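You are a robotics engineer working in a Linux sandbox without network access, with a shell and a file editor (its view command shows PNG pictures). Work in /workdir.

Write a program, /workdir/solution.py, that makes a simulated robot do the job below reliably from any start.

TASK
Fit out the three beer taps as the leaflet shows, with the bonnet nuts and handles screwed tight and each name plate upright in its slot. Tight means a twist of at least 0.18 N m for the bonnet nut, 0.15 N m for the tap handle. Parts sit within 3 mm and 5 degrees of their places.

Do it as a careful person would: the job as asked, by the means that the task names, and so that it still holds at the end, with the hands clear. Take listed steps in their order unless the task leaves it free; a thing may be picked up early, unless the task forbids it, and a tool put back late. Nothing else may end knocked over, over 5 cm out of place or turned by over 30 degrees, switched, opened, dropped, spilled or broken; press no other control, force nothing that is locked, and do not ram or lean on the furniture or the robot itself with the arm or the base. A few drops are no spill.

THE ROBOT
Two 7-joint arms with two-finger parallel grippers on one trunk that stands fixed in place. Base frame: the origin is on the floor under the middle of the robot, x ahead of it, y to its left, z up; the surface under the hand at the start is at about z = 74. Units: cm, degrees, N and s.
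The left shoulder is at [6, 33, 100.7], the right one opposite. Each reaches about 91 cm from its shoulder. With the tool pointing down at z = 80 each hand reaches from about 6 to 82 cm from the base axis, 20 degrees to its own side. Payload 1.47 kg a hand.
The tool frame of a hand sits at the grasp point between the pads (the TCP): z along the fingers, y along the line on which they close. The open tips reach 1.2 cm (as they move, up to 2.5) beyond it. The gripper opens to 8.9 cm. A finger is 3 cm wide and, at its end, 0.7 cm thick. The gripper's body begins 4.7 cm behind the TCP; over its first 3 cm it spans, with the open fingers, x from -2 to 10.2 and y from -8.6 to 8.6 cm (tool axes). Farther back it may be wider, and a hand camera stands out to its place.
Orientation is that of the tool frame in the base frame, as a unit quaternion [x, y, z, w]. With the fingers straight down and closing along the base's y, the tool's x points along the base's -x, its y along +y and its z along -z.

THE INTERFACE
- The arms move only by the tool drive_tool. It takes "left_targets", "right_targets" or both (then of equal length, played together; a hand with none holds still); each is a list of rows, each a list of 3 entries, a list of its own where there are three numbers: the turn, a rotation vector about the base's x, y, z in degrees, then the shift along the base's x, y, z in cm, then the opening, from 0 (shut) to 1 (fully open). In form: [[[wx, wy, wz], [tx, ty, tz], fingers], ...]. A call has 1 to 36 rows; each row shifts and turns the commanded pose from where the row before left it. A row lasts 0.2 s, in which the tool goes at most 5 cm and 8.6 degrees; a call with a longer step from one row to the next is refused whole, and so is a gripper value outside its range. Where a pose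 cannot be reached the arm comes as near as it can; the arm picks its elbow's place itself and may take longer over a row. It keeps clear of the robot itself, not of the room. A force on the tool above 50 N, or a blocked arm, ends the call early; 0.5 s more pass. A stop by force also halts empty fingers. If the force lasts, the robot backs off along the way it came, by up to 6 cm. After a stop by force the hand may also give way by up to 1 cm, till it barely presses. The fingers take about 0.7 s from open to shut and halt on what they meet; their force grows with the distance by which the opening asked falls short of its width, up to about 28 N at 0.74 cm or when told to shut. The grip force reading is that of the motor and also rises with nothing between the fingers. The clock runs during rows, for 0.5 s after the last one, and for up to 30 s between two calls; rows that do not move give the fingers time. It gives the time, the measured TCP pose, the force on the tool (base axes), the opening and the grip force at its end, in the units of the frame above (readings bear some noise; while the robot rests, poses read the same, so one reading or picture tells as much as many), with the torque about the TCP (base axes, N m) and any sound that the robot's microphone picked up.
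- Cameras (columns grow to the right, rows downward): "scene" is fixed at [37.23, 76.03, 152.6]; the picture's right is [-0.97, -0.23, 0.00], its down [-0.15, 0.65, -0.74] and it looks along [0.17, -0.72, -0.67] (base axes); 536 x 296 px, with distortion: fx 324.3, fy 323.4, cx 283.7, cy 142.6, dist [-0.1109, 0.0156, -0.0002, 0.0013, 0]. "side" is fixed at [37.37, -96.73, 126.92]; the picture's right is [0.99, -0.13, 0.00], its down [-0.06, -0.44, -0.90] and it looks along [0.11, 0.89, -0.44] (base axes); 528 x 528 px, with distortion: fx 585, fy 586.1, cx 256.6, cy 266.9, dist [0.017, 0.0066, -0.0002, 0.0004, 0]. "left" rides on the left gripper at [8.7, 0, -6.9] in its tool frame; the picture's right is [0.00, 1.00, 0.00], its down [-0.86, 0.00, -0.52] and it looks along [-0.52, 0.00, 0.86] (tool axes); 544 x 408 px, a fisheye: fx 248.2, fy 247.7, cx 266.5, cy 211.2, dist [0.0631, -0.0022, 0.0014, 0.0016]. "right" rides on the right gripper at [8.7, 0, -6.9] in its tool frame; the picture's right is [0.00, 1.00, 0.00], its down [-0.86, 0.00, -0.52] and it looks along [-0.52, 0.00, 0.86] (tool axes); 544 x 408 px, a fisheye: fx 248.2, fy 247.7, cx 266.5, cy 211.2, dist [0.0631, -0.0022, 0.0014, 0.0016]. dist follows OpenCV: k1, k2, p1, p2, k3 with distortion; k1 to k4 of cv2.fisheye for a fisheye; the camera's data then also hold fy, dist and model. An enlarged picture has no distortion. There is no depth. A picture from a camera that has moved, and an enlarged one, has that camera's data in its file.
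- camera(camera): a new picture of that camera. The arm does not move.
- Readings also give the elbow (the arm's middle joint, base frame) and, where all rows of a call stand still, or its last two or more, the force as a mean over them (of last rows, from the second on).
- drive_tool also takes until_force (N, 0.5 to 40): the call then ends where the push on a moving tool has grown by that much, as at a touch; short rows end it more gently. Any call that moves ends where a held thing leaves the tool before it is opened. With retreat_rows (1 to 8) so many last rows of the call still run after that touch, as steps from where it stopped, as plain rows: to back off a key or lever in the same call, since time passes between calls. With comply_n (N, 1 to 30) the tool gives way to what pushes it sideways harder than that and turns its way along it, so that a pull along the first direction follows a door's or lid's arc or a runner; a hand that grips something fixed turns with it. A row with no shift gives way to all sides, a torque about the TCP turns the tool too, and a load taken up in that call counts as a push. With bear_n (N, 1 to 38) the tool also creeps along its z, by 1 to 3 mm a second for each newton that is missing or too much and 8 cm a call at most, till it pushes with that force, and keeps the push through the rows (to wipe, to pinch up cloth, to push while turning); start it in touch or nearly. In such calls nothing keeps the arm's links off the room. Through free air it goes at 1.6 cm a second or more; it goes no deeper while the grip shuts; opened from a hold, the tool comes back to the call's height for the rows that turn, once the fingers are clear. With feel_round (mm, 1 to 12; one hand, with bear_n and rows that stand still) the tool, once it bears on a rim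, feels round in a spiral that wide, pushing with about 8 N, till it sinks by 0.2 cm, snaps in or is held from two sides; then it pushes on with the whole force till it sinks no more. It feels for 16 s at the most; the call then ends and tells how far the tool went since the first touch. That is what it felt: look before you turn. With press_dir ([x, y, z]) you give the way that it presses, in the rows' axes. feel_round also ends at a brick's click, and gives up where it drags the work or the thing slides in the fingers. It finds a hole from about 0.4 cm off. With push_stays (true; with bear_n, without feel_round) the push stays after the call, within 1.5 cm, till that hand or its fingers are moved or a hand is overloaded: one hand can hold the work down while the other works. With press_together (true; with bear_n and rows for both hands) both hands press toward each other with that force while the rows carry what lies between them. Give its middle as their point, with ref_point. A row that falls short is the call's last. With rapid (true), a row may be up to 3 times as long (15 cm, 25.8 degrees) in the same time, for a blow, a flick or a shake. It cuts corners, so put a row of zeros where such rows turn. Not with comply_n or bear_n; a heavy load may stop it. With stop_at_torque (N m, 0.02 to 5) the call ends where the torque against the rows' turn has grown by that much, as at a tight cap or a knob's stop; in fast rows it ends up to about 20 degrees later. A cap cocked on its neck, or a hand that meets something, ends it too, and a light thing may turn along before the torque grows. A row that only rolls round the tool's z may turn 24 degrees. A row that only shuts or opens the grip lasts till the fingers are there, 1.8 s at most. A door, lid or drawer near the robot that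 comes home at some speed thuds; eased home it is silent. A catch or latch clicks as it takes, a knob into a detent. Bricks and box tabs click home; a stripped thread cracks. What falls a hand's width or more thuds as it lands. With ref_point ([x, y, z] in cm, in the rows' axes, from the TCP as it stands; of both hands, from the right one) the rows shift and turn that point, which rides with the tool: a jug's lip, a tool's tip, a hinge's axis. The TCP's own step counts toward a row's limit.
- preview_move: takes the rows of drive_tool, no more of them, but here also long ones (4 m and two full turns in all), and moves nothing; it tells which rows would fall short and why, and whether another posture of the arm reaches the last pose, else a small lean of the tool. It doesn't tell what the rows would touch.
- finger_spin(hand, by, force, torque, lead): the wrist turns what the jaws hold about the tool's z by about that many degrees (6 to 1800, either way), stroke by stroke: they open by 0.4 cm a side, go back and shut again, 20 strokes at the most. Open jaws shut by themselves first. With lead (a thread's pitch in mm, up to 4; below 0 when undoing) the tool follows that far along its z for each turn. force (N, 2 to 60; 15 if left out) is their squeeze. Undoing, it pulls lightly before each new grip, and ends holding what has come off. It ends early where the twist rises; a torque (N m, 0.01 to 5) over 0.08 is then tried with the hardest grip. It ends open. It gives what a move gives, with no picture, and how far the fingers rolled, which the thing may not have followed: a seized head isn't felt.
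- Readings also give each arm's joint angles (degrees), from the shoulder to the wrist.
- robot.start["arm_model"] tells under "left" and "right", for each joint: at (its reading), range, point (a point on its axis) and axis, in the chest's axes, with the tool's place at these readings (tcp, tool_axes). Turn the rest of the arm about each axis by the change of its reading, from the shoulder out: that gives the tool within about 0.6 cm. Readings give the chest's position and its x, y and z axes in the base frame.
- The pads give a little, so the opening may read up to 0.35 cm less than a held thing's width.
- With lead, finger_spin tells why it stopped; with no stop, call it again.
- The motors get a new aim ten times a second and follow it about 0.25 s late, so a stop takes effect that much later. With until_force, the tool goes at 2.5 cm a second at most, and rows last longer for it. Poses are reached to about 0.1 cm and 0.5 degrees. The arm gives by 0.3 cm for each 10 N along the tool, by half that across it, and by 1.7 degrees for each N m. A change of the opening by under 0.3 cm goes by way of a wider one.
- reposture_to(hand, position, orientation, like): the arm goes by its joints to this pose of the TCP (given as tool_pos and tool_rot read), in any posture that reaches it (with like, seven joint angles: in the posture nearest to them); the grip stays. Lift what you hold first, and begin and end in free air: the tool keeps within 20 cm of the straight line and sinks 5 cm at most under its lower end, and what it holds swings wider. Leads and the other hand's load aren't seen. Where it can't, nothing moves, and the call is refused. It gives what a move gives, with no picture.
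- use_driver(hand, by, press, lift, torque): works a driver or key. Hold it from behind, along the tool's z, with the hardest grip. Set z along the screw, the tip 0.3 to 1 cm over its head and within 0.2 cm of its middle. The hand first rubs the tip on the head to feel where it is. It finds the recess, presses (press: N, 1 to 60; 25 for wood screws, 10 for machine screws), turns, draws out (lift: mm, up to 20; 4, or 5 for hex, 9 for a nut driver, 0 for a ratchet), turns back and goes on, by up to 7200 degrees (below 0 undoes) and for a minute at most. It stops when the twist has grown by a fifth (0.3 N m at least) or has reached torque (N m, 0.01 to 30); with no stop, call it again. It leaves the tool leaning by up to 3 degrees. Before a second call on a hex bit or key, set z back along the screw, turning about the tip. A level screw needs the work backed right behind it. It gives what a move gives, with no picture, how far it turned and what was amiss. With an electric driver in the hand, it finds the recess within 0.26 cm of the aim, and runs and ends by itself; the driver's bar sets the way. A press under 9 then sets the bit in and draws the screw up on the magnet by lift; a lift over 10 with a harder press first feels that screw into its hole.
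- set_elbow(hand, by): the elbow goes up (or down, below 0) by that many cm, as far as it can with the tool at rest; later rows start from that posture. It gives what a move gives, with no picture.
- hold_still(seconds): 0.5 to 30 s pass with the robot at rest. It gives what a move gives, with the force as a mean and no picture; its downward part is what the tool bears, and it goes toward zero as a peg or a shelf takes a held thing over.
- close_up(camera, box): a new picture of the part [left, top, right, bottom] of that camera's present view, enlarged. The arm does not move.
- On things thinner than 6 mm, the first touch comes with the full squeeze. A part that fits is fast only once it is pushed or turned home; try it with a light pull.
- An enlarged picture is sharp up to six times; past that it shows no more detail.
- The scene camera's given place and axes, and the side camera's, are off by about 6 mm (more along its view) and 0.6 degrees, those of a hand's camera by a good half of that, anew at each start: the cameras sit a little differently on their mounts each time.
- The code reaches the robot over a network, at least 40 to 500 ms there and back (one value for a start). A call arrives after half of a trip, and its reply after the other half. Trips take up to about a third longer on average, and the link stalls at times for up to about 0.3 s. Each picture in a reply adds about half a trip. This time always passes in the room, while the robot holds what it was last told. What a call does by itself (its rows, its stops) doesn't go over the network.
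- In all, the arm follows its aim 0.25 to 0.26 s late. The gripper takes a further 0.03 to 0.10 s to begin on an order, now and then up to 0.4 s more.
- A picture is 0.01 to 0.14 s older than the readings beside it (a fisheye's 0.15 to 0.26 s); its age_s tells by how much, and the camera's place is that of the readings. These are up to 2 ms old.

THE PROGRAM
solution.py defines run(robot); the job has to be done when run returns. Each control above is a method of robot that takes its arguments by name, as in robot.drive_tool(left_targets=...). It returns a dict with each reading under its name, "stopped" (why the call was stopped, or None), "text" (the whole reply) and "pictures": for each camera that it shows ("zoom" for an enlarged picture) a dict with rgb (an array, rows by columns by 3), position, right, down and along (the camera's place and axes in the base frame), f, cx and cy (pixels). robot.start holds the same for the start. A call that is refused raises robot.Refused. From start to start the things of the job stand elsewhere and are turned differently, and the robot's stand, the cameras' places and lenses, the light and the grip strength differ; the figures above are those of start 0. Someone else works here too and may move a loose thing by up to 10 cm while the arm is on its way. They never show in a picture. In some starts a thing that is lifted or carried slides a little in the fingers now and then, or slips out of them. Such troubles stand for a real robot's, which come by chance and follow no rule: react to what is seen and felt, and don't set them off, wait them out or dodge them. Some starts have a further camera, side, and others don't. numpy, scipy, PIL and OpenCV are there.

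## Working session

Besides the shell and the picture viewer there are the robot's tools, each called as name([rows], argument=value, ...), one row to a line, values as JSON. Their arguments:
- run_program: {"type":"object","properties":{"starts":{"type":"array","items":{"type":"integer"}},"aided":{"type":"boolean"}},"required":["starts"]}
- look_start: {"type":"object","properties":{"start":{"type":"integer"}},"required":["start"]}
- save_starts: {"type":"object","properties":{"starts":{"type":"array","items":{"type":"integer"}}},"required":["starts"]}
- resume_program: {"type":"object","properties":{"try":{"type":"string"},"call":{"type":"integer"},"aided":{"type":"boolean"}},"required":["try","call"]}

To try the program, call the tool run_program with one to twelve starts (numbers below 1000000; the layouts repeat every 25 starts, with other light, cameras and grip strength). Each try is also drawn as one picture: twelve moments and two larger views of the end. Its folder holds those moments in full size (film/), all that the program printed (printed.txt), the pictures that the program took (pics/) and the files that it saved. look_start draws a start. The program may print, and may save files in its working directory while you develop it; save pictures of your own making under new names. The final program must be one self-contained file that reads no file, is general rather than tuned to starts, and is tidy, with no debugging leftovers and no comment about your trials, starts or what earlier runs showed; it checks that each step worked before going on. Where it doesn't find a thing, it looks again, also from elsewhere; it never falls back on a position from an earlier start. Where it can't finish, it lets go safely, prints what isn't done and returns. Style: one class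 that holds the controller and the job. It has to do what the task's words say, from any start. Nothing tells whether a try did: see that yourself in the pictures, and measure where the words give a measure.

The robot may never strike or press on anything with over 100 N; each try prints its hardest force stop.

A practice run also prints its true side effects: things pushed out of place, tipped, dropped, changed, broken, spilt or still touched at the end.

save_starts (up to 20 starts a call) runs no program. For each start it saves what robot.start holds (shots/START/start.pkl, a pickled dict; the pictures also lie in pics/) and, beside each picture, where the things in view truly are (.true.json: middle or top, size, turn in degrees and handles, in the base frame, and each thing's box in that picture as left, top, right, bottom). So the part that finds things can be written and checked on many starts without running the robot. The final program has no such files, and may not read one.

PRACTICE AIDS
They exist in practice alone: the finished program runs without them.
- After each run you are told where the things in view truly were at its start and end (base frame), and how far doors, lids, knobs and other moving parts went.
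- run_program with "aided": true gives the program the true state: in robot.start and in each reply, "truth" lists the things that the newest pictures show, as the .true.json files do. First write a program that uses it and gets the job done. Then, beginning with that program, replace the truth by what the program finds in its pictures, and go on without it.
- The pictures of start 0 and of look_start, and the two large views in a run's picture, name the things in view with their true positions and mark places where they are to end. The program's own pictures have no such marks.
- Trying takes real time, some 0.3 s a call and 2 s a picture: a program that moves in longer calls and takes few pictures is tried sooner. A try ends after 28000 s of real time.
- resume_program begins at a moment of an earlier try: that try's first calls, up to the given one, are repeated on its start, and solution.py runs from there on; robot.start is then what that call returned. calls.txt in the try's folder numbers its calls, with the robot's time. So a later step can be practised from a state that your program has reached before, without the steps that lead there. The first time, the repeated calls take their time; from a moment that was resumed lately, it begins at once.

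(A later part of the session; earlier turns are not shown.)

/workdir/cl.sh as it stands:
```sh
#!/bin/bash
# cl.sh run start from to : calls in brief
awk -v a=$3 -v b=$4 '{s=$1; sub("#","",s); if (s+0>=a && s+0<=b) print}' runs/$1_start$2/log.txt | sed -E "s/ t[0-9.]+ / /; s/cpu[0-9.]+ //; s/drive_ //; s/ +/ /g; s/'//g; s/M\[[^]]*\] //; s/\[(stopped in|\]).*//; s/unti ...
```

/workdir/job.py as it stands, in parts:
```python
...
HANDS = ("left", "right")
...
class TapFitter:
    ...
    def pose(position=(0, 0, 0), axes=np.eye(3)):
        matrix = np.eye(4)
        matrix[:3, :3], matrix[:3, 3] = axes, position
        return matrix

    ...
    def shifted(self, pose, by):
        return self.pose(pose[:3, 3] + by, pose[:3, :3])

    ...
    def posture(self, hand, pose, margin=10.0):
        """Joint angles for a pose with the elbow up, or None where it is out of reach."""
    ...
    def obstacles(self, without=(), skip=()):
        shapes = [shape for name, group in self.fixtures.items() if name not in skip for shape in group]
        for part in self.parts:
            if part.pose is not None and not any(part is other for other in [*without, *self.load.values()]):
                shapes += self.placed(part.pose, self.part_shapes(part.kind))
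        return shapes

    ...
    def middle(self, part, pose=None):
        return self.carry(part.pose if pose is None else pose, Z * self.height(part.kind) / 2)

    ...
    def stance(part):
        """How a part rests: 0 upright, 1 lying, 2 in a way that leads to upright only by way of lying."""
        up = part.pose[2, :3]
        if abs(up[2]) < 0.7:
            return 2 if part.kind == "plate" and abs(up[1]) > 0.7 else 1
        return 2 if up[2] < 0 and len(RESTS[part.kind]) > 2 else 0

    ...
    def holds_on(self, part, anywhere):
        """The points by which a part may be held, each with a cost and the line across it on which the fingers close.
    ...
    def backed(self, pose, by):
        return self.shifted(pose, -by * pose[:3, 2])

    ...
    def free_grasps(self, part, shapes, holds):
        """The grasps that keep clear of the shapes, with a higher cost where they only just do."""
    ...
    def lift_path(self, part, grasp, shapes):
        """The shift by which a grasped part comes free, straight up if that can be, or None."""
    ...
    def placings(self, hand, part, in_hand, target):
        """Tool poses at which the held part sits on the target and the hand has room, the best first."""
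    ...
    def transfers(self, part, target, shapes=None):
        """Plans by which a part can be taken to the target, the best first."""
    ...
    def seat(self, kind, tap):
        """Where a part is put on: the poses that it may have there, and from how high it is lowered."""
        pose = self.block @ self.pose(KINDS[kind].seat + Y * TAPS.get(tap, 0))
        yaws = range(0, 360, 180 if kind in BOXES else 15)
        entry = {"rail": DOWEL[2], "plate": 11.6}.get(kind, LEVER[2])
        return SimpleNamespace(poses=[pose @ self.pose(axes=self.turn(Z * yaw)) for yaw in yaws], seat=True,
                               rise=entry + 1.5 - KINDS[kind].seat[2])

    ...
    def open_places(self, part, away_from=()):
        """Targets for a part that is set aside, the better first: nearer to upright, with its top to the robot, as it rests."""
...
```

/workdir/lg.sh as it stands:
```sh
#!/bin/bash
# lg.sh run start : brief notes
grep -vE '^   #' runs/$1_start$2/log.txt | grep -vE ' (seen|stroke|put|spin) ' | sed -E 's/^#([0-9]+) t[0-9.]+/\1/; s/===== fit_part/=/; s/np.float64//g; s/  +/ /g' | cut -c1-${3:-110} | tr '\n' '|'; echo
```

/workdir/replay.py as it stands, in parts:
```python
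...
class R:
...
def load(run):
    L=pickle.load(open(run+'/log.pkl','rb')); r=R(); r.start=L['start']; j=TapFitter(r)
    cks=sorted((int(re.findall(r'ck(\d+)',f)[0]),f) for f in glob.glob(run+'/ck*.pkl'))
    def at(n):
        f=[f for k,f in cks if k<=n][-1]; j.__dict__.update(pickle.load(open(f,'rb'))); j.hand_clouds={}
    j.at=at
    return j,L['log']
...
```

View /tmp/m.png

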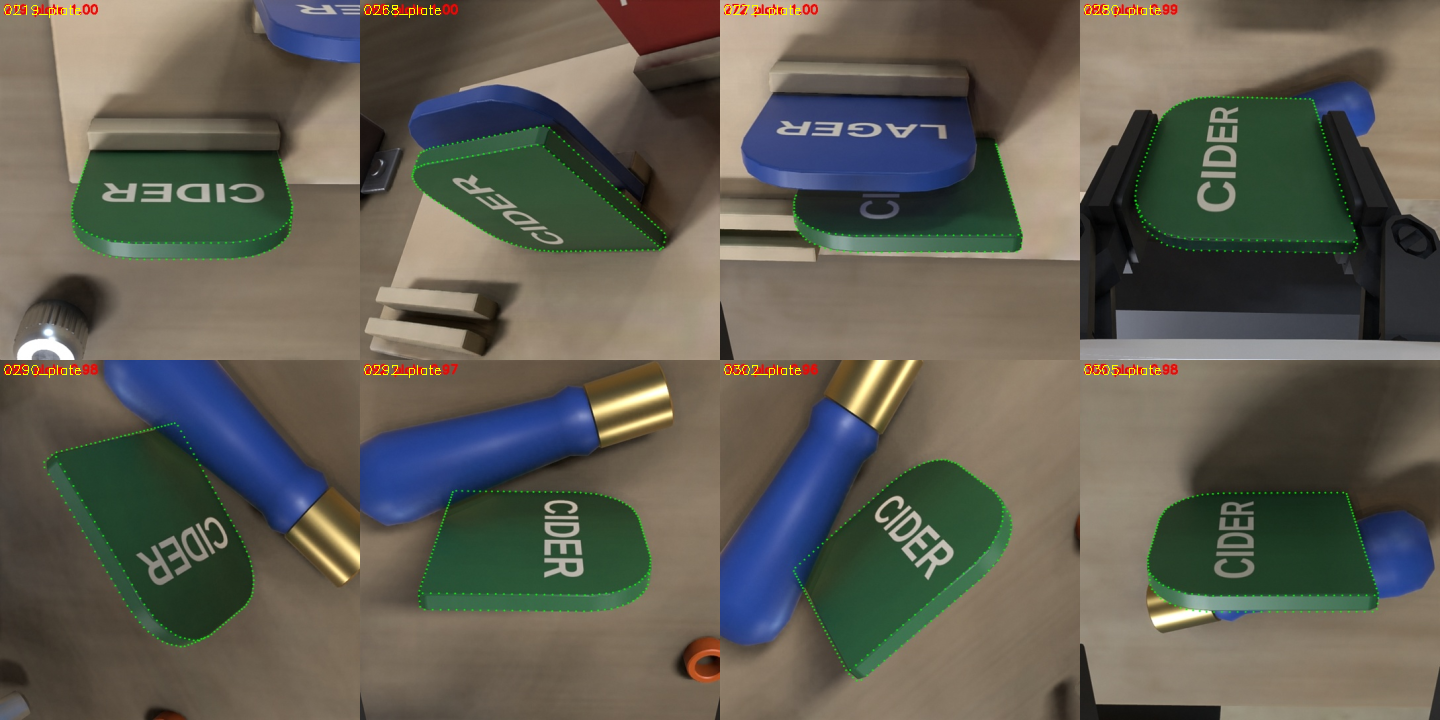

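```bash
cd /workdir && ./lg.sh 033 85 120; echo; for s in 76 78 82 87 88 89 91 93 94 97; do echo -n "$s: "; ./lg.sh 033 $s 90 | tr '|' '\n' | grep -v ' = ' | tr '\n' '|'; echo; done
```

```text
40 free handle [ 4.64 49.51 1.24]|64 = rail None|64 free rail [-7. 6. 0.8]|71 blockers [('washer', array([-18., 22., 0.])), ('collar', array([-19., 16., 1.]))]|116 free rail [-6.75 5.81 0.91]|155 free handle [-6.66 29.21 1.24]|179 = plate green|195 = plate blue|211 = plate red|228 = washer red|243 = washer green|260 = washer blue|276 = nut red|335 = nut green|389 = nut blue|440 = collar red|458 = collar green|475 = collar blue|493 = handle red|541 = handle green|543 free handle [ 2.8 18.57 4.81]|549 SETBACK there is no way to take the handle|549 free handle [ 2.81 18.66 4.84]|555 SETBACK there is no way to take the handle|555 free handle [ 2.79 18.63 4.84]|561 SETBACK there is no way to take the handle|561 free handle [ 2.75 18.67 4.88]|567 SETBACK there is no way to take the handle|567 free handle [ 2.7 18.62 4.78]|573 SETBACK there is no way to take the handle|573 = handle blue|

76: 38 free handle [ 4.79 21.84 1.24]|50 SETBACK the fingers met something beside the handle|50 free handle [ 4.18 21.45 1.34]||
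78: 40 free collar [ 4.7 11.7 0.54]||
82: 54 free handle [-9. 6.5 4.75]|173 SETBACK the right arm did not arrive||
87: 38 free rail [-18. 5. 0.8]|52 touch False [-0.13 -0.01 -0.45] [0. 3.5 0. ] [-0. -7.94 2.61] [-0. -0. -1.]|154 SETBACK the washer was not between the fingers||
88: 146 SETBACK no free way for the left arm|188 SETBACK no free way for the left arm||
89: 55 free handle [-7. 18.5 4.75]|75 free washer [-10. 2.1 0.39]|88 touch True [-0.02 -0.03 -0.22] [-7.5 -0. 0. ] [-1.28 1.12 2.69] [ 0.79 0. -0.62]|133 free plate [ 2.5 -37. 3.6]||
91: 37 free collar [ 4.4 -3. 0.54]|50 SETBACK the fingers met something beside the collar|50 free collar [ 4.51 -3.01 0.57]||
93: 37 free collar [ 5.3 16.2 0.54]|49 touch True [ 0.05 -0.02 -0. ] [0.78 2.9 0. ] [0.33 0.52 3.34] [-0. -0.67 -0.74]|60 free rail [-6.5 5. 0.8]|66 blockers [('washer', array([-13., 16., 0.])), ('nut', array([-17., -5., 1.])), ('handle|174 free rail [-6.39 4.69 0.8 ]||
94: 38 free collar [ 4.1 -3.9 0.54]|50 touch True [ 0.07 -0. 0.02] [4.5 7.79 0. ] [ 1.13 -0.2 3. ] [-0.05 -0.2 -0.98]|60 free collar [8.14 3. 0.55]|89 free washer [-7.3 2.4 0.39]|100 touch True [-0.05 0.06 -0.15] [-8.69 2.33 0. ] [-1.28 0.74 2.43] [ 0.68 -0.39 -0.62]||
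97: 52 free collar [-8.5 6.9 0.54]|64 touch True [ 0.01 -0.02 -0.29] [-7.73 -2.07 0. ] [-0.86 -1.12 3.03] [ 0.67 0. -0.74]|73 free washer [-11.2 12. 0.39]|87 touch True [ 0.01 0.13 -0.16] [-5.2 3. 0. ] [-1.67 0.33 2.69] [ 0.68 0.39 -0.62]||
```

```bash
cd /workdir && cat replay.py | head -60; sed -n 1,80p devjob.py
```

```text
# replay logged pictures with the calibration of the run
import glob,re
from devjob import *
import types
class R:
    class Refused(Exception): pass
def load(run):
    L=pickle.load(open(run+'/log.pkl','rb')); r=R(); r.start=L['start']; j=TapFitter(r)
    cks=sorted((int(re.findall(r'ck(\d+)',f)[0]),f) for f in glob.glob(run+'/ck*.pkl'))
    def at(n):
        f=[f for k,f in cks if k<=n][-1]; j.__dict__.update(pickle.load(open(f,'rb'))); j.hand_clouds={}
    j.at=at
    return j,L['log']
def view_of(j,e):
    j.reading=e['reading']; return j.picture(e['hand'],e['data'])
def true_centre(j,kind,pose,truth):
    c=j.carry(pose,Z*j.height(kind)/2); ts=[np.array(t['centre']) for t in truth if t.get('name')==NAME[kind] and 'centre' in t]
    return min(ts,key=lambda t:np.linalg.norm(t-c)) if ts else c+9
def draw(j,v,pose,edges,im=None,col=(0,255,0)):
    im=v.rgb[...,::-1].copy() if im is None else im
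    for u in j.visible_edges(v,pose,edges)[1]: cv2.circle(im,tuple(int(x) for x in u*16),10,col,-1,cv2.LINE_AA,4)
    return im
import sys,time,pickle,os,traceback; sys.path.insert(0,'/workdir')
from job import *
np.set_printoptions(suppress=True,precision=2,linewidth=220)
NAME={'rail':'slotted oak rail','plate':'name plate','handle':'tap handle','washer':'ball washer','nut':'bonnet nut','collar':'lever collar'}
class Dev(TapFitter):
    cap=1500; limit=7000
    def __init__(s,robot,resume=None):
        s.robot=robot
        if resume:
            s.__dict__.update(pickle.load(open(resume,'rb'))); s.reading=robot.start; s.hand_clouds={}
        else:
            s.n=0; s.truth={}; s.views=[]; TapFitter.__init__(s,robot)
        s.t0=time.time(); s.out=open('log.txt','w'); s.views=[]; os.makedirs('ov',exist_ok=True); s.cpu=time.process_time()
    def call(s,name,**a):
        cpu=time.process_time()-s.cpu
        s.n+=1
        if s.n>s.cap or time.time()-s.t0>s.limit: raise KeyboardInterrupt('cap')
        try: r=TapFitter.call(s,name,**a)
        except Exception as e:
            s.note('REFUSED',name,e); raise
        s.cpu=time.process_time()
        if r.get('truth'): s.truth=r['truth']
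        if r.get('pictures') and name in('camera','close_up') and a['camera'] in HANDS:
            s.last_pic=dict(n=s.n,hand=a['camera'],data=list(r['pictures'].values())[0],reading={k:v for k,v in s.reading.items() if k not in('pictures','arm_model','truth')})
            s.views.append(s.last_pic)
        h='left' if 'left_targets' in a else 'right' if 'right_targets' in a else a.get('hand')
        if h and 'left_tool_pos' in r:
            o={k:v for k,v in a.items() if not k.endswith('targets') and k not in('position','orientation','like','hand')}
            T=s.tool(h); rel=T[:3,3]-(s.block[:3,3] if s.block is not None else 0)
            print(f"   #{s.n} t{r['clock']} cpu{cpu:.1f} {name[:6]} {h[0]} rows{len(a.get(h+'_targets',[]))} {o} rel{rel} z{T[:3,2]} op{r[h+'_opening']} F{r[h+'_force']} M{r[h+'_wrist_torque']} j{np.round(r[h+'_joint angles']).astype(int)} {r['stopped'] or ''} {s.msg()}",file=s.out,flush=True)
        return r
    def msg(s): return [l for l in s.reading['text'].split('\n') if not l.startswith(('left_','right_','chest','clock','left joints','right joints','truth'))]
    def note(s,*w):
        if w[0]=='SETBACK': w=w[:2] if isinstance(w[2],s.Setback) else ('SETBACK BUG',traceback.format_exc())
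        print(f'#{s.n} t{s.reading["clock"]}',*w,file=s.out,flush=True)
    def true_error(s,part,pose):
        c=s.middle(part,pose); ts=[np.array(t['centre'])-c for t in (s.truth or []) if t.get('name')==NAME[part.kind] and 'centre' in t]
        return min(ts,key=np.linalg.norm) if ts else None
    def seen_at(s,v,part,pose,edges,share):
        im=cv2.resize(v.rgb[...,::-1],None,fx=1,fy=1)
        for u in s.visible_edges(v,pose,edges)[1]: cv2.circle(im,tuple(int(x) for x in u*16),12,(0,255,0),-1,cv2.LINE_AA,4)
        cv2.putText(im,f'{s.n} {part.kind} {share:.2f}',(5,20),0,.6,(0,0,255),2)
        cv2.imwrite(f'ov/{s.n:04d}_{part.kind}.jpg',im)
        held=any(part is p for p in s.load.values()); old=v.tool@part.in_hand if held else part.pose
        s.last_pic.update(kind=part.kind,held=held,old=old,pose=pose,truth=s.truth)
        s.note('seen',part.kind,'held' if held else '',f'{share:.2f}','moved',pose[:3,3]-old[:3,3],s.turn_of(pose@np.linalg.inv(old)),'true',s.true_error(part,pose))
    def checkpoint(s,tag):
        pickle.dump({k:v for k,v in s.__dict__.items() if k not in('robot','out','views','reading','hand_clouds','last_pic')},open(f'ck{s.n}.pkl','wb'))
        s.note('=====',tag)
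    def attempt(s,step,*a,**k):
        if step.__name__ in('fit_part',): s.checkpoint(f'{step.__name__} '+' '.join(str(getattr(x,'kind',x)) for x in a))
        return TapFitter.attempt(s,step,*a,**k)
    def save(s):
        pickle.dump(dict(start=s.robot.start,log=s.views),open('log.pkl','wb'))
def go(robot,resume=None,body=None):
    j=Dev(robot,resume)
    try: body(j) if body else j.work()
    except BaseException as e:
        j.note(traceback.format_exc()); print('ERR',j.n,repr(e)[:200])
    j.save()
```

```bash
cd /workdir && grep -n "seen" runs/033_start85/log.txt | head -12; ./cl.sh 033 85 1 64 170 | tail -48; cat > /tmp/a.py <<'E'
import sys; sys.path.insert(0,'/workdir')
from replay import *
j,L=load('runs/033_start85')
for n in (64,179,541):
    j.at(n); print(n)
    for p in j.parts:
        if p.kind=='handle': print(p.colour,None if p.pose is None else ((j.middle(p)-j.block[:3,3]),p.pose[:3,2]),p.inspected,p.near)
E
python3 /tmp/a.py
```

```text
24:#46 t123.1 seen handle  0.99 moved [ 0.24  0.28 -0.12] [-0.27 -0.36 -4.94] true None
25:#46 t123.1 seen handle  0.99 moved [ 0.24  0.28 -0.12] [-0.27 -0.36 -4.94] true None
29:#50 t145.3 seen handle  1.00 moved [ 0.17  0.02 -0.34] [-0.41 -1.76  0.25] true None
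37:#58 t162.5 seen handle held 0.94 moved [0.11 0.03 0.43] [ 1.06 -0.37 -0.29] true None
39:#60 t164.7 seen handle held 0.97 moved [ 0.03 -0.    0.14] [ 0.83 -0.77 -0.14] true None
49:#71 t191.1 seen rail  0.99 moved [ 0.26 -0.19  0.11] [ 0.13 -0.23 -0.76] true None
50:#71 t191.1 seen rail  0.99 moved [ 0.26 -0.19  0.11] [ 0.13 -0.23 -0.76] true None
55:#78 t239.3 seen washer  1.00 moved [-0.09 -0.16 -0.02] [ 0.  0. -0.] true None
56:#78 t239.3 seen washer  1.00 moved [-0.09 -0.16 -0.02] [ 0.  0. -0.] true None
59:#81 t251.2 seen washer  1.00 moved [0.02 0.2  0.  ] [ 0. -0. -0.] true None
66:#88 t266.4 seen washer held 0.98 moved [-0.05  0.05 -0.09] [-1.59 -0.06  0.  ] true None
74:#99 t286.9 seen collar  1.00 moved [-0.08 -0.03  0.01] [-0.01 -0.   -0.01] true None
 #1 r rows36 rel[ 35.53 -48.14 105.95] z[ 0. -0. -1.] op8.89 F[0.5, 0.3, 0.1] j[ 4 -32 -24 128 -13 82 89] 
 #2 r rows8 rel[ 34.23 -52.1 105.98] z[ 0. 0. -1.] op8.89 F[-0.3, 0.3, 0.5] j[ -7 -29 -21 127 -10 81 126] 
 #3 l rows18 rel[ 35.92 47.04 103.22] z[ 0.28 -0.31 -0.91] op8.88 F[0.0, 0.0, 0.3] j[ -1 -39 -32 140 5 69 -90] 
 #5 l rows10 rel[ 66.55 41.67 105.43] z[ 0.31 0. -0.95] op8.88 F[-0.2, 0.5, 0.1] j[ 4 12 -15 94 8 57 -13] 
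 #7 l rows8 rel[ 67.93 14.82 106.28] z[ 0.24 -0.13 -0.96] op8.88 F[0.1, -0.6, 0.3] j[18 21 -3 78 5 65 -6] 
 #9 l rows15 rel[ 41.96 16.08 103.71] z[-0.03 -0.31 -0.95] op8.88 F[-0.7, -0.5, 0.2] j[ 17 -19 -2 127 19 70 -112] 
 #11 l rows11 rel[ 34.05 51.98 105.93] z[-0. -0. -1.] op8.88 F[0.2, -0.5, -0.3] j[ -6 -30 -22 127 -11 81 -113] 
 #12 r rows29 rel[ 36.02 -46.69 103. ] z[ 0.28 0.31 -0.91] op8.89 F[0.1, -0.4, 0.6] j[ 42 -73 -53 138 -35 81 -52] 
 #14 r rows10 rel[ 65.94 -41.97 105.54] z[ 0.31 0. -0.95] op8.89 F[-0.4, -0.1, -0.1] j[ 111 -27 -106 94 -30 61 9] 
 #16 r rows9 rel[ 67.73 -14.94 106.16] z[ 0.25 0.12 -0.96] op8.89 F[-0.7, 0.4, 0.1] j[ 149 -37 -112 78 -36 71 16] 
 #18 r rows15 rel[ 42.36 -15.89 103.91] z[-0.04 0.31 -0.95] op8.89 F[0.1, -0.4, -1.2] j[104 -59 -60 124 -37 80 -64] 
 #20 r rows7 rel[-14.31 -9.17 21. ] z[ 0.47 0.38 -0.8 ] op8.89 F[0.9, 0.1, 0.5] j[117 -61 -88 123 -80 42 -74] 
 #23 r rows19 rel[-5.02 -5.11 27.4 ] z[ 0.21 0.02 -0.98] op8.89 F[-0.1, -0.4, 0.6] j[ 167 -48 -115 65 -50 80 34] 
 #26 r rows15 rel[ -8.11 -13.73 26.06] z[ 0.29 0.27 -0.92] op8.89 F[-0.4, -0.5, 0.6] j[ 134 -31 -112 100 -24 48 118] 
 #29 r rows7 rel[-28.46 -13.72 33.9 ] z[ 0.29 0.28 -0.92] op8.89 F[0.0, -0.2, 0.8] j[ 71 -39 -43 130 -24 57 130] 
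 #30 repost r rows0 rel[-28.43 -13.72 33.88] z[ 0. 0. -1.] op8.89 F[0.1, 0.5, -0.4] j[ 20 -10 1 109 0 81 112] 
 #31 r rows11 rel[-40.57 -48.02 31.93] z[-0. 0. -1.] op8.89 F[0.5, -0.5, 0.6] j[ 4 -33 -29 127 -15 82 71] 
 #32 l rows15 rel[-14.25 9.36 21.3 ] z[ 0.47 -0.38 -0.79] op8.88 F[0.3, 0.5, -1.3] j[ 31 10 -3 122 33 13 -141] 
 #35 l rows19 rel[-5.1 4.9 27.15] z[ 0.21 -0.01 -0.98] op8.88 F[-0.4, -0.4, 0.4] j[ 42 47 -30 48 18 78 12] 
 #38 l rows15 rel[-7.94 13.9 26.01] z[ 0.29 -0.27 -0.92] op8.88 F[0.3, 0.4, 0.5] j[ 58 26 -49 94 39 52 88] 
#40 free handle [ 4.64 49.51 1.24]
 #41 l rows10 rel[-2.46 44.02 8.82] z[ 0.67 0.36 -0.65] op8.88 F[0.7, -0.9, -0.9] j[ 32 45 -30 112 47 -16 76] 
 #44 l rows8 rel[ 2.02 39.65 6.84] z[ 0.23 0.78 -0.59] op8.88 F[-0.3, -1.1, 0.6] j[ 48 88 -76 68 28 55 102] 
#46 seen handle 0.99 moved [ 0.24 0.28 -0.12] [-0.27 -0.36 -4.94] true None
#46 seen handle 0.99 moved [ 0.24 0.28 -0.12] [-0.27 -0.36 -4.94] true None
 #47 l rows12 rel[-28.86 39.92 34.09] z[ 0.23 0.77 -0.59] op8.88 F[-0.5, -1.5, -0.4] j[ 110 73 -116 134 18 60 77] 
 #48 repost l rows0 rel[-28.91 39.91 34.05] z[-0. 0. -1.] op8.88 F[0.6, 0.0, 0.1] j[ -4 -16 0 114 0 81 92] 
 #49 l rows12 rel[ 5.43 48.97 9.87] z[ 0.25 -0.08 -0.97] op3.92 F[0.7, 0.1, 0.9] j[ -8 57 -6 56 14 54 145] 
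#50 seen handle 1.00 moved [ 0.17 0.02 -0.34] [-0.41 -1.76 0.25] true None
 #51 l rows6 {uf: 6} rel[ 7.02 49.04 7.17] z[ 0.25 -0.08 -0.97] op3.92 F[0.1, -1.0, 0.6] j[ -8 65 -6 46 14 56 147] 
 #52 l rows8 {uf: 6} rel[ 7.6 48.71 3.45] z[ 0.25 -0.08 -0.97] op3.92 F[0.2, -0.2, 0.3] j[ -8 71 -5 41 14 55 147] 
 #53 l rows2 {uf: 6} rel[ 7.58 48.69 2.93] z[ 0.25 -0.08 -0.97] op3.92 F[-0.1, -0.2, 0.2] j[ -8 71 -5 41 14 55 147] 
 #54 l rows1 {uf: 6} rel[ 7.76 48.58 2.91] z[ 0.25 -0.07 -0.96] op3.92 F[0.0, -0.2, -0.5] j[ -8 71 -6 42 14 54 147] 
 #55 l rows1 rel[ 7.73 48.56 2.86] z[ 0.25 -0.07 -0.97] op2.72 F[0.6, 0.0, 0.3] j[ -8 71 -6 42 14 54 147] 
 #56 l rows4 {uf: 12} rel[ 7.75 48.52 6.86] z[ 0.25 -0.07 -0.96] op2.72 F[0.8, 0.3, 0.1] j[ -8 68 -6 42 14 57 148] 
 #57 l rows23 rel[-25.67 1.24 6.24] z[-0.19 -0.12 -0.97] op2.72 F[-0.1, 0.2, -1.3] j[ 13 35 27 101 -4 52 68] 
#58 seen handle held 0.94 moved [0.11 0.03 0.43] [ 1.06 -0.37 -0.29] true None
 #59 l rows3 rel[-25.63 1.55 5.94] z[-0.21 -0.11 -0.97] op2.72 F[0.1, -0.4, 0.8] j[ 12 36 27 100 -4 53 68] 
#60 seen handle held 0.97 moved [ 0.03 -0. 0.14] [ 0.83 -0.77 -0.14] true None
 #61 l rows1 {uf: 6} rel[-25.71 1.47 5.89] z[-0.23 -0.13 -0.97] op2.72 F[-0.5, 0.0, -0.2] j[ 12 36 27 100 -2 54 67] 
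 #62 l rows12 {uf: 3} rel[-25.6 1.6 2.84] z[-0.23 -0.13 -0.97] op2.72 F[0.9, -0.2, -0.2] j[ 13 40 26 100 -3 50 67] SR 12 : the force on the tool changed by as much as was
 #63 l rows1 rel[-25.6 1.61 2.83] z[-0.23 -0.13 -0.97] op3.91 F[-0.3, -0.1, 0.1] j[ 13 40 26 100 -3 50 67] 
 #64 l rows4 rel[-24.6 2.36 7.6 ] z[-0.23 -0.13 -0.97] op3.91 F[0.5, 0.3, -0.7] j[11 35 27 98 -2 57 66] 
#64 ===== fit_part rail None
#64 free rail [-7. 6. 0.8]
64
red (array([-6.66, 29.21,  1.24]), array([ 0.81, -0.59,  0.06])) False None
green (array([ 2.5 , 19.  ,  4.75]), array([0., 0., 1.])) False None
blue (array([-23.  ,   3.01,   1.39]), array([-0.86, -0.5 ,  0.06])) False None
179
red (array([-23.  ,  12.01,   1.39]), array([-0.86, -0.5 ,  0.06])) False None
green (array([ 2.5 , 19.  ,  4.75]), array([0., 0., 1.])) False None
blue (array([-23.  ,   3.01,   1.39]), array([-0.86, -0.5 ,  0.06])) False None
541
red (array([-7.9 , 10.  , 15.81]), array([0., 0., 1.])) False None
green (array([ 2.5 , 19.  ,  4.75]), array([0., 0., 1.])) False None
blue (array([-23.  ,   3.01,   1.39]), array([-0.86, -0.5 ,  0.06])) False None
```

```bash
cd /workdir && cat > /tmp/a.py <<'E'
import sys; sys.path.insert(0,'/workdir')
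from replay import *
j,L=load('runs/033_start85')
j.at(541); j.reading=[e for e in L if e['n']<=549][-1]['reading']
p=[p for p in j.parts if p.kind=='handle' and p.colour=='green'][0]
base=p.pose.copy()
tg=j.seat('handle','green')
for d in ([0,0,0],[0.3,-0.4,0],[0.3,0,0],[0,-0.4,0],[-0.5,0,0],[0,.5,0]):
    p.pose=j.shifted(base,np.array(d,float))
    sh=j.obstacles(without=[p])
    fg=j.free_grasps(p,sh,j.holds_on(p,True))
    t=time.time(); T=list(j.transfers(p,tg))
    reach=[(c,g) for c,g in fg if any(j.posture(h,g) is not None and j.posture(h,j.backed(g,7)) is not None for h in HANDS)]
    print(d,len(fg),len(reach),len(T),[ (t.hand,t.pose[:3,2],t.shift) for t in T[:2]], sum(j.lift_path(p,g,sh) is not None for c,g in reach))
E
python3 /tmp/a.py; cat t16.py; sed -n '/def obstacles/,/def within_reach/p' job.py
```

```text
[0, 0, 0] 213 12 4 [('left', array([ 0.07, -0.25, -0.97]), array([-0.33,  1.25,  4.83])), ('left', array([ 0.07, -0.25, -0.97]), array([-0.33,  1.25,  4.83]))] 12
[0.3, -0.4, 0] 194 2 0 [] 0
[0.3, 0, 0] 260 8 2 [('left', array([ 0.07, -0.25, -0.97]), array([-0.33,  1.25,  4.83])), ('left', array([ 0.07, -0.25, -0.97]), array([-0.33,  1.25,  4.83]))] 6
[0, -0.4, 0] 145 0 0 [] 0
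[-0.5, 0, 0] 154 32 12 [('left', array([ 0.07, -0.25, -0.97]), array([-0.33,  1.25,  4.83])), ('left', array([ 0.  , -0.5 , -0.87]), array([-0.  ,  2.5 ,  4.33]))] 32
[0, 0.5, 0] 369 52 18 [('left', array([ 0.07, -0.25, -0.97]), array([0., 0., 4.])), ('left', array([ 0.07, -0.25, -0.97]), array([-0.33,  1.25,  4.83]))] 52
from world import *
import sys,traceback
class S(Sim):
    def drag(s,part):
        t=time.time(); r0=rel(s,part); ok=Sim.drag(s,part); s.note('drag',ok,'->',rel(s,part)); return ok
    def withdraw(s,part):
        ok=Sim.withdraw(s,part); s.note('withdraw',ok,'->',rel(s,part)); return ok
    def put_down(s,hand,target):
        p=s.load[hand]; Sim.put_down(s,hand,target); s.note('down',p.kind,rel(s,p))
    def note(s,*w):
        if w[0] not in('touch',): Sim.note(s,*w)
    def put_on(s,hand,target):
        part=s.load[hand]; seated=s.bring(hand,target); s.creep(hand,seated); part.pose=target.poses[0]; s.let_go(hand)
    def screw(s,part,entry):
        top=part.pose[:3,3]+Z*THREADS[part.kind].grip; h=s.come_over(top,KINDS[part.kind].width+SLACK); part.pose=s.shifted(part.pose,-.65*Z)
    def survey(s):
        for h in HANDS: s.park(h)
def job(n,steps=None):
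    j=world(n,S); t0=time.time(); st=j.steps(); j.steps=lambda:st[:steps]
    nt=j.note; cnt=[0]
    def note(*w):
        nt(*w); cnt[0]+=w[0]=='SETBACK'
        if cnt[0]>2: raise KeyboardInterrupt
    j.note=note
    try: j.work()
    except KeyboardInterrupt: pass
    print(n,f'{time.time()-t0:.0f}s sim {j.robot.clock:.0f}',' | '.join(j.notes).replace('array',''),flush=True); return j
if __name__=='__main__':
    for n in [int(a) for a in sys.argv[1:]] or STARTS: job(n)
    def obstacles(self, without=(), skip=()):
        shapes = [shape for name, group in self.fixtures.items() if name not in skip for shape in group]
        for part in self.parts:
            if part.pose is not None and not any(part is other for other in [*without, *self.load.values()]):
                shapes += self.placed(part.pose, self.part_shapes(part.kind))
        return shapes

    @staticmethod
    def distances(points, shapes, far=3.0):
        """How far each point is from the nearest shape, up to far; below zero inside one."""
        nearest = np.full(len(points), far)
        if not shapes:
            return nearest
        spans = np.array([np.abs(shape.pose[:3, :3]) @ shape.half + far for shape in shapes])
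        middles = np.array([shape.pose[:3, 3] for shape in shapes])
        low = np.flatnonzero(points[:, 2] < (middles + spans)[:, 2].max())
        if len(low) == 0:
            return nearest
        x, y, z = np.ascontiguousarray(points[low].T)
        bounds = np.array([[x.min(), y.min(), z.min()], [x.max(), y.max(), z.max()]])
        for i in np.flatnonzero(((middles + spans > bounds[0]) & (middles - spans < bounds[1])).all(1)):
            shape, middle, span = shapes[i], middles[i], spans[i]
            near = low[(np.abs(y - middle[1]) < span[1]) & (np.abs(x - middle[0]) < span[0]) & (z < middle[2] + span[2])]
            local = np.abs((points[near] - middle) @ shape.pose[:3, :3])
            if shape.round:
                local[:, 0], local[:, 1] = np.hypot(local[:, 0], local[:, 1]), -far
            local -= shape.half
            gap = np.linalg.norm(np.maximum(local, 0), axis=1) + np.minimum(local.max(1), 0)
            nearest[near] = np.minimum(nearest[near], gap)
        return nearest

    def hand_cloud(self, opening):
        key = round(float(opening), 1)
        if key not in self.hand_clouds:
            shapes = self.hand_shapes(key)
            spacings = [0.6] * 2 + [0.8] * 8 + [1.2] * 6 + [2.5]
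            self.hand_clouds[key] = np.vstack([self.skin(*pair) for pair in zip(shapes, spacings)])
        return self.hand_clouds[key]

    def moving_cloud(self, hand):
        """Points on the hand and on what it holds, in the tool frame."""
        part = self.load[hand]
        if part is None:
            return self.hand_cloud(self.opening[hand])
        return np.vstack([self.hand_cloud(self.reading[hand + "_opening"]), self.part_cloud(part.kind, part.in_hand)])

    def clearances(self, cloud, poses, shapes, far=3.0):
        """The least gap between the cloud and the shapes at each pose."""
        poses = np.array(poses)
        points = cloud @ poses[:, :3, :3].transpose(0, 2, 1) + poses[:, None, :3, 3]
        return self.distances(points.reshape(-1, 3), shapes, far).reshape(len(poses), -1).min(1)

    def within_reach(self, hand, pose, spare=0.6):
```

```bash
cd /workdir && ./cl.sh 033 82 168 182 200; echo; ./cl.sh 033 88 138 152 170; echo;  ./cl.sh 033 88 183 192 170; sed -n '/def within_reach/,/def wide_view/p' job.py
```

```text
 #170 r rows7 rel[-35.79 -7.05 5.51] z[ 0.61 -0.04 -0.79] op2.79 F[-1.1, 0.3, -0.6] j[ 18 -22 70 165 -37 28 100] 
#172 seen washer 0.00 moved [ 1.13 -0.72 0.79] [ 120.95 12.7 -120.96] true None
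#172 seen washer 0.00 moved [ 1.13 -0.72 0.79] [ 120.95 12.7 -120.96] true None
 #173 r rows7 rel[-43.39 -0.92 18.72] z[ 0.57 -0.06 -0.82] op2.79 F[-0.1, 0.2, 0.4] j[ 45 -29 53 146 -14 59 81] ["right hand out of reach, approached as far as the arm can: row 5 (row 5: the arm would
#173 SETBACK the right arm did not arrive
 #174 r rows3 rel[-43.15 0.12 21.77] z[ 0.57 -0.07 -0.82] op2.79 F[-0.7, -0.5, 0.3] j[ 44 -29 52 141 -14 64 78] 
 #176 r rows8 rel[-43.31 -10.92 21.74] z[ 0.57 0.07 -0.82] op2.79 F[-0.4, -0.5, -0.1] j[ 61 -67 43 164 5 67 102] 
 #178 r rows6 rel[-29.94 -10.79 27.27] z[ 0.26 0.03 -0.96] op2.79 F[0.2, 0.7, 0.3] j[ 44 -46 13 150 -2 65 77] 
 #180 r rows6 rel[-30.36 4.19 26.51] z[ 0.27 -0.27 -0.93] op2.79 F[0.6, 0.0, -0.2] j[ 41 -2 34 113 -18 81 95] 
 #182 r rows13 rel[-25.33 -6.67 8.94] z[ 0. 0.12 -0.99] op2.79 F[-0.3, -0.1, 0.1] j[ 42 -10 7 155 12 30 20] 

#138 seen washer held 0.91 moved [ 0.02 -0.08 -0.03] [ 1.22 -0.76 -0.01] true None
 #139 l rows1 {uf: 6} rel[-7.9 -0.11 17.44] z[-0.12 -0.22 -0.97] op1.63 F[0.1, 0.1, -0.2] j[-82 -49 85 117 61 86 43] 
 #140 l rows22 {uf: 4} rel[-7.79 0.11 16.01] z[-0.12 -0.22 -0.97] op1.63 F[0.4, 0.0, -0.2] j[-82 -49 87 118 62 85 42] SR 8 : the force on the tool changed by as much as w
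 #141 l rows4 {bear_n: 8, feel_round: 3} rel[-7.73 0.23 15.45] z[-0.13 -0.22 -0.97] op1.61 F[-0.5, -0.2, 0.7] j[-83 -49 88 118 62 84 41] SR 4 : it sank and bears again, o
#141 put washer [0.22 0.33 3.62]
 #142 l rows5 {uf: 15} rel[-7.68 0.25 17.58] z[-0.13 -0.22 -0.97] op1.61 F[0.3, 0.4, -0.6] j[-82 -48 86 117 60 86 43] 
 #143 l rows3 rel[-8.01 -0.13 17.52] z[-0.13 -0.22 -0.97] op1.61 F[0.2, 0.0, 0.1] j[-82 -48 85 117 60 86 43] 
#144 seen washer held 0.78 moved [-0.65 -1.21 -0.69] [-22.02 12.75 0.05] true None
 #145 l rows6 rel[-8.04 -0.46 18.41] z[ 0.09 0.16 -0.98] op1.61 F[-0.6, 0.2, 0.8] j[-70 -63 80 118 53 79 52] 
#146 seen washer held 0.85 moved [0.28 0.42 1.37] [-4.4 2.53 -0. ] true None
#146 SETBACK no free way for the left arm
 #147 l rows4 {uf: 12} rel[-8.22 -0.32 22.48] z[ 0.09 0.16 -0.98] op1.61 F[-0.5, 0.4, -0.1] j[-69 -61 76 115 49 83 53] 
 #148 l rows7 rel[-20.15 -1.21 5.31] z[ 0.07 0.26 -0.96] op1.61 F[0.0, 0.0, 0.2] j[-48 -76 91 137 66 74 74] 
#149 seen washer held 0.90 moved [ 0.01 -0.01 0.02] [-4.75 1.3 0.02] true None
 #150 l rows3 rel[-20.51 -1.37 5.33] z[ 0.09 0.34 -0.94] op1.61 F[0.0, -1.2, 0.0] j[-47 -78 92 136 62 75 78] 
#151 seen washer held 0.95 moved [-0.02 -0.02 0. ] [-1.12 0.3 -0. ] true None
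 #152 l rows13 {uf: 3} rel[-20.5 -1.3 2.88] z[ 0.09 0.34 -0.94] op1.61 F[-0.3, -0.2, 0.4] j[-48 -79 95 136 66 74 78] SR 11 : the force on the tool changed by as much as w

 #183 l rows1 {uf: 6} rel[-9.26 14.95 3.15] z[ 0.13 -0.49 -0.86] op2.77 F[-0.4, 0.3, -0.4] j[ 0 10 1 145 64 32 49] 
 #184 l rows1 {uf: 6} rel[-9.11 14.79 3.06] z[ 0.13 -0.49 -0.86] op2.77 F[-0.1, -0.4, 1.1] j[ 1 10 1 145 64 32 49] 
 #185 l rows1 rel[-9.11 14.79 3.06] z[ 0.13 -0.49 -0.86] op2.3 F[0.2, 0.8, -0.5] j[ 1 10 1 145 64 32 49] 
 #186 l rows6 {uf: 2.5} rel[-9.15 14.75 2.95] z[ 0.13 -0.49 -0.86] op2.3 F[-0.9, 0.1, 0.8] j[ 1 10 1 145 64 32 49] SR 3 : the force on the tool changed by as much as was 
 #187 l rows1 rel[-9.16 14.75 2.96] z[ 0.13 -0.49 -0.86] op1.59 F[0.2, 0.2, 0.2] j[ 1 10 1 145 64 32 49] 
 #188 l rows4 {uf: 12} rel[-9.13 14.8 7.08] z[ 0.13 -0.48 -0.87] op1.59 F[-0.7, 0.6, 0.7] j[ 1 3 0 146 55 36 58] 
#188 SETBACK no free way for the left arm
 #189 l rows4 {uf: 12} rel[-9.12 14.93 11.11] z[ 0.13 -0.48 -0.87] op1.59 F[-0.2, 0.1, -0.6] j[ 0 -4 -1 146 48 41 66] 
 #190 l rows14 rel[-19.96 -2.8 5.69] z[ 0.13 -0.49 -0.86] op1.59 F[-1.0, 0.9, -0.9] j[ 22 -2 20 156 89 17 61] 
#191 seen washer held 0.98 moved [ 0.11 -0.11 0.05] [-0.16 -0.05 -0. ] true None
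 #192 l rows1 {uf: 6} rel[-20.13 -2.79 5.93] z[ 0.13 -0.49 -0.86] op1.59 F[-0.4, -0.3, -0.2] j[ 22 -3 20 156 88 17 62] 
    def within_reach(self, hand, pose, spare=0.6):
        """The pose, drawn level toward the shoulder as far as the arm's length makes that needful."""
        along = pose[:3, 2]
        out = pose[:3, 3] - WRIST_BACK * along - self.arm[hand].points[1]
        out -= WRIST_ASIDE * self.unit(out - (out @ along) * along)
        excess = np.linalg.norm(out[:2]) - np.sqrt(max(0.0, (REACH - spare) ** 2 - out[2] ** 2))
        return self.shifted(pose, -max(0.0, excess) * self.unit(out * [1, 1, 0]))

    def routes(self, hand, start, goal):
        """Lists of corners between two poses: straight, over the top, and then by way of random points."""
        yield [goal]
        ends = np.array([start[:3, 3], goal[:3, 3]])
        for height in np.arange(ends[:, 2].max(), 116, 3.0):
            yield [self.within_reach(hand, self.shifted(end, Z * (height - end[2, 3]))) for end in (start, goal)] + [goal]
        for attempt in range(40):
            tops = [self.shifted(end, Z * self.random.uniform(0, max(1, 101 - end[2, 3]))) for end in (start, goal)]
            via = ends[0] + self.random.uniform(0.1, 0.9) * (ends[1] - ends[0]) + self.random.uniform([-14, -8, 0], [3, 8, 0])
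            via[2] = self.random.uniform(92, 106)
            yield [self.within_reach(hand, pose) for pose in (tops[0], self.pose(via, tops[attempt % 2][:3, :3]), tops[1])] + [goal]

    def plan_route(self, hand, goal, onward=None):
        """The rows of a route to the goal that keeps clear of everything and from whose end the arm can go onward, or None."""
        beyond = [] if onward is None else self.line(goal, onward)
        start, cloud = self.tool(hand), self.moving_cloud(hand)
        shapes = self.obstacles() + [self.table]
        end_gaps = self.clearances(cloud, [start, goal], shapes)
        for corners in self.routes(hand, start, goal):
            for extra_twist in (0, 1):
                legs = [(a, b, extra_twist * (np.abs(a - b)[:3, :3].max() > 1e-6))
                        for a, b in zip([start] + corners, corners) if np.abs(a - b).max() > 1e-6]
                rows = [pose for a, b, twist in legs for pose in self.line(a, b, twist) + [b]][:-1]
                if not rows:
                    return [goal]
                if not self.can_follow(hand, rows + beyond, shapes):
                    continue
                fine = np.array([pose for leg in legs for pose in self.line(*leg, step=1.5)])
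                wanted = np.full(len(fine), 1.8)
                for gap, end in zip(end_gaps, (start, goal)):
                    aside = np.linalg.norm(fine[:, :2, 3] - end[:2, 3], axis=1) + 5 * np.abs(fine - end)[:, :3, :3].max((1, 2))
                    wanted = np.minimum(wanted, min(gap - 0.15, 0.5) + 0.25 * aside)
                if all(np.all(self.clearances(cloud, fine[first::5], shapes) >= wanted[first::5]) for first in range(min(5, len(fine)))):
                    return rows
        return None

    def go_to(self, hand, goal, onward=None):
        """Go to a pose from which the arm can go onward. Returns False where there is no free way."""
        rows = self.plan_route(hand, goal, onward)
        if rows:
            self.travel(hand, goal, rows)
        return bool(rows)

    def travel(self, hand, goal, rows):
        stopped = self.follow(hand, rows + [goal] * 2)
        error = np.linalg.inv(goal) @ self.tool(hand)
        if self.load[hand] is not None and not self.holds(hand):
            raise self.Setback("the %s slipped out" % self.load[hand].kind)
        if stopped or np.linalg.norm(error[:3, 3]) > 1.5 or np.linalg.norm(self.turn_of(error)) > 5:
            raise self.Setback("the %s arm did not arrive" % hand)

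    def is_parked(self, hand):
        return np.linalg.norm(self.tool(hand)[:3, 3] - PARKING * [1, SIDE[hand], 1]) < 3

    def park(self, hand):
        """Take an arm to its own side, out of the other's way."""
        self.unwind(hand)
        if not self.is_parked(hand):
            poses = [self.pose(PARKING * [1, SIDE[hand], 1], self.downward(yaw)) for yaw in range(0, 360, 30)]
            poses = [pose for pose in poses if self.posture(hand, pose, margin=40) is not None]
            self.travel_to_any(hand, sorted(poses, key=lambda pose: -np.sum(pose[:3, :3] * self.tool(hand)[:3, :3])))

    def travel_to_any(self, hand, poses, down=0.0):
        """Go to the first of the poses to which there is a free way, with so much left to go down, and return it."""
        poses, again = itertools.tee(itertools.islice(poses, 5))
        for choice in (poses, again):
            for pose in choice:
                if (choice is poses or self.reposture(hand, pose)) and self.go_to(hand, pose, self.shifted(pose, -Z * down)):
                    return pose
        raise self.Setback("no free way for the %s arm" % hand)

    def unwind(self, hand):
        """Long moves let the upper arm drift round its own axis, or the wrist flip over: undo that."""
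        angles = self.joints(hand)
        if abs(angles[2]) > 60 or angles[5] < -10:
            self.reposture(hand)

    def rise(self, hand):
        """Take a hand high above the table; where no route is found, straight up as far as the arm follows."""
        tool = self.tool(hand)
        for height, most in itertools.product((108, 104, 101), (46, 56)):
            high = self.within_reach(hand, self.pose([min(tool[0, 3], most), tool[1, 3], max(tool[2, 3], height)], tool[:3, :3]))
            if self.go_to(hand, high):
                return
        high = self.within_reach(hand, self.shifted(tool, Z * max(0, 104 - tool[2, 3])))
        if self.clearances(self.moving_cloud(hand), self.line(tool, high, step=1.0), self.obstacles()).min() > 0.3:
            self.creep(hand, high, force=10)

    def reposture(self, hand, goal=None):
        """High above the table, bring the arm into its plain posture with the elbow up, turned for a goal if one is given.

        Returns whether that could be done."""
        self.rise(hand)
        high, part = self.tool(hand), self.load[hand]
        axes = high[:3, :3] if part is not None and part.kind == "rail" else self.turn(self.swing(high[:3, 2], -Z)) @ high[:3, :3]
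        plain = [self.pose(high[:3, 3], self.turn(Z * yaw) @ axes) for yaw in (0, 45, -45, 90, -90, 135, -135, 180)]
        if goal is None:
            return self.swing_to_any(hand, plain, 20)
        poses = [self.pose([x, goal[1, 3], z], goal[:3, :3]) for z in (106, 102) for x in (46, 52, 40)]
        return self.swing_to_any(hand, poses, 10) or self.swing_to_any(hand, plain, 20) and self.swing_to_any(hand, poses, 10)

    def swing_to_any(self, hand, poses, margin):
        """From high up, go by the joints to the first of the poses that the arm takes on. Returns whether there was one."""
        for pose in poses if self.tool(hand)[2, 3] > 99 else []:
            pose = self.within_reach(hand, pose)
            like = self.posture(hand, pose, margin)
            if like is not None:
                with contextlib.suppress(self.Setback):
                    self.call("reposture_to", hand=hand, position=pose[:3, 3].tolist(),
                              orientation=Rotation.from_matrix(pose[:3, :3]).as_quat().tolist(), like=like.tolist())
                    return True
        return False

    def view_from(self, hand, eye, target, yaw=None):
        """Bring the camera to eye, looking at the target; yaw is the turn of the hand to prefer. Returns whether it can."""
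        liked = self.tool(hand)[:3, :3] if yaw is None else self.downward(yaw)
        poses = sorted(self.viewpoints(np.array(eye, float), target), key=lambda pose: -np.sum(pose[:3, :3] * liked))
        gaps = self.clearances(self.hand_cloud(self.opening[hand]), poses, self.obstacles() + [self.table])
        poses = (pose for pose, gap in zip(poses, gaps) if gap > 1.5 and self.posture(hand, pose, margin=15) is not None)
        for pose in itertools.islice(poses, 4):
            self.make_way(hand)
            if self.go_to(hand, pose):
                return True
        return False

    # ------------------------------------------------------------------ looking

    def wide_view(self, hand):
```

```bash
cd /workdir && cat > /tmp/a.py <<'E'
import sys; sys.path.insert(0,'/workdir')
from replay import *
j,L=load('runs/033_start80')
j.at(337); j.reading=[e for e in L if e['n']<=290][-1]['reading']
p=[p for p in j.parts if p.kind=='plate' and p.colour=='green'][0]
print(p.pose, j.stance(p)); p.failed=[]
for k,place in enumerate(j.open_places(p)):
    t=time.time(); T=list(itertools.islice(j.transfers(p,place),3))
    print(k,getattr(place,'drop',None),place.poses[0][2,:3],[(x.hand,x.pose[:3,2],x.pose[2,3]) for x in T],time.time()-t)
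    if T:
        x=T[0]; ih=np.linalg.inv(x.pose)@p.pose
        print('  placing',next(j.placings(x.hand,p,ih,place))[:3,2:].T)
E
python3 /tmp/a.py
```

```text
[[ -1.    -0.    -0.03  41.92]
 [ -0.03  -0.     1.   -14.66]
 [ -0.     1.     0.    76.9 ]
 [  0.     0.     0.     1.  ]] 2
0 0.4 [-1.  0.  0.] [] 1.5899953842163086
1 1.3 [-1.  0.  0.] [] 1.2714228630065918
2 0.0 [-0.  1.  0.] [('right', array([-0.,  0., -1.]), np.float64(77.70402323293744)), ('left', array([-0.,  0., -1.]), np.float64(77.70402323293744)), ('right', array([-0.,  0., -1.]), np.float64(77.70402323293744))] 0.33674001693725586
  placing [[ -0.     0.    -1.  ]
 [ 41.78 -17.08  77.81]]
```

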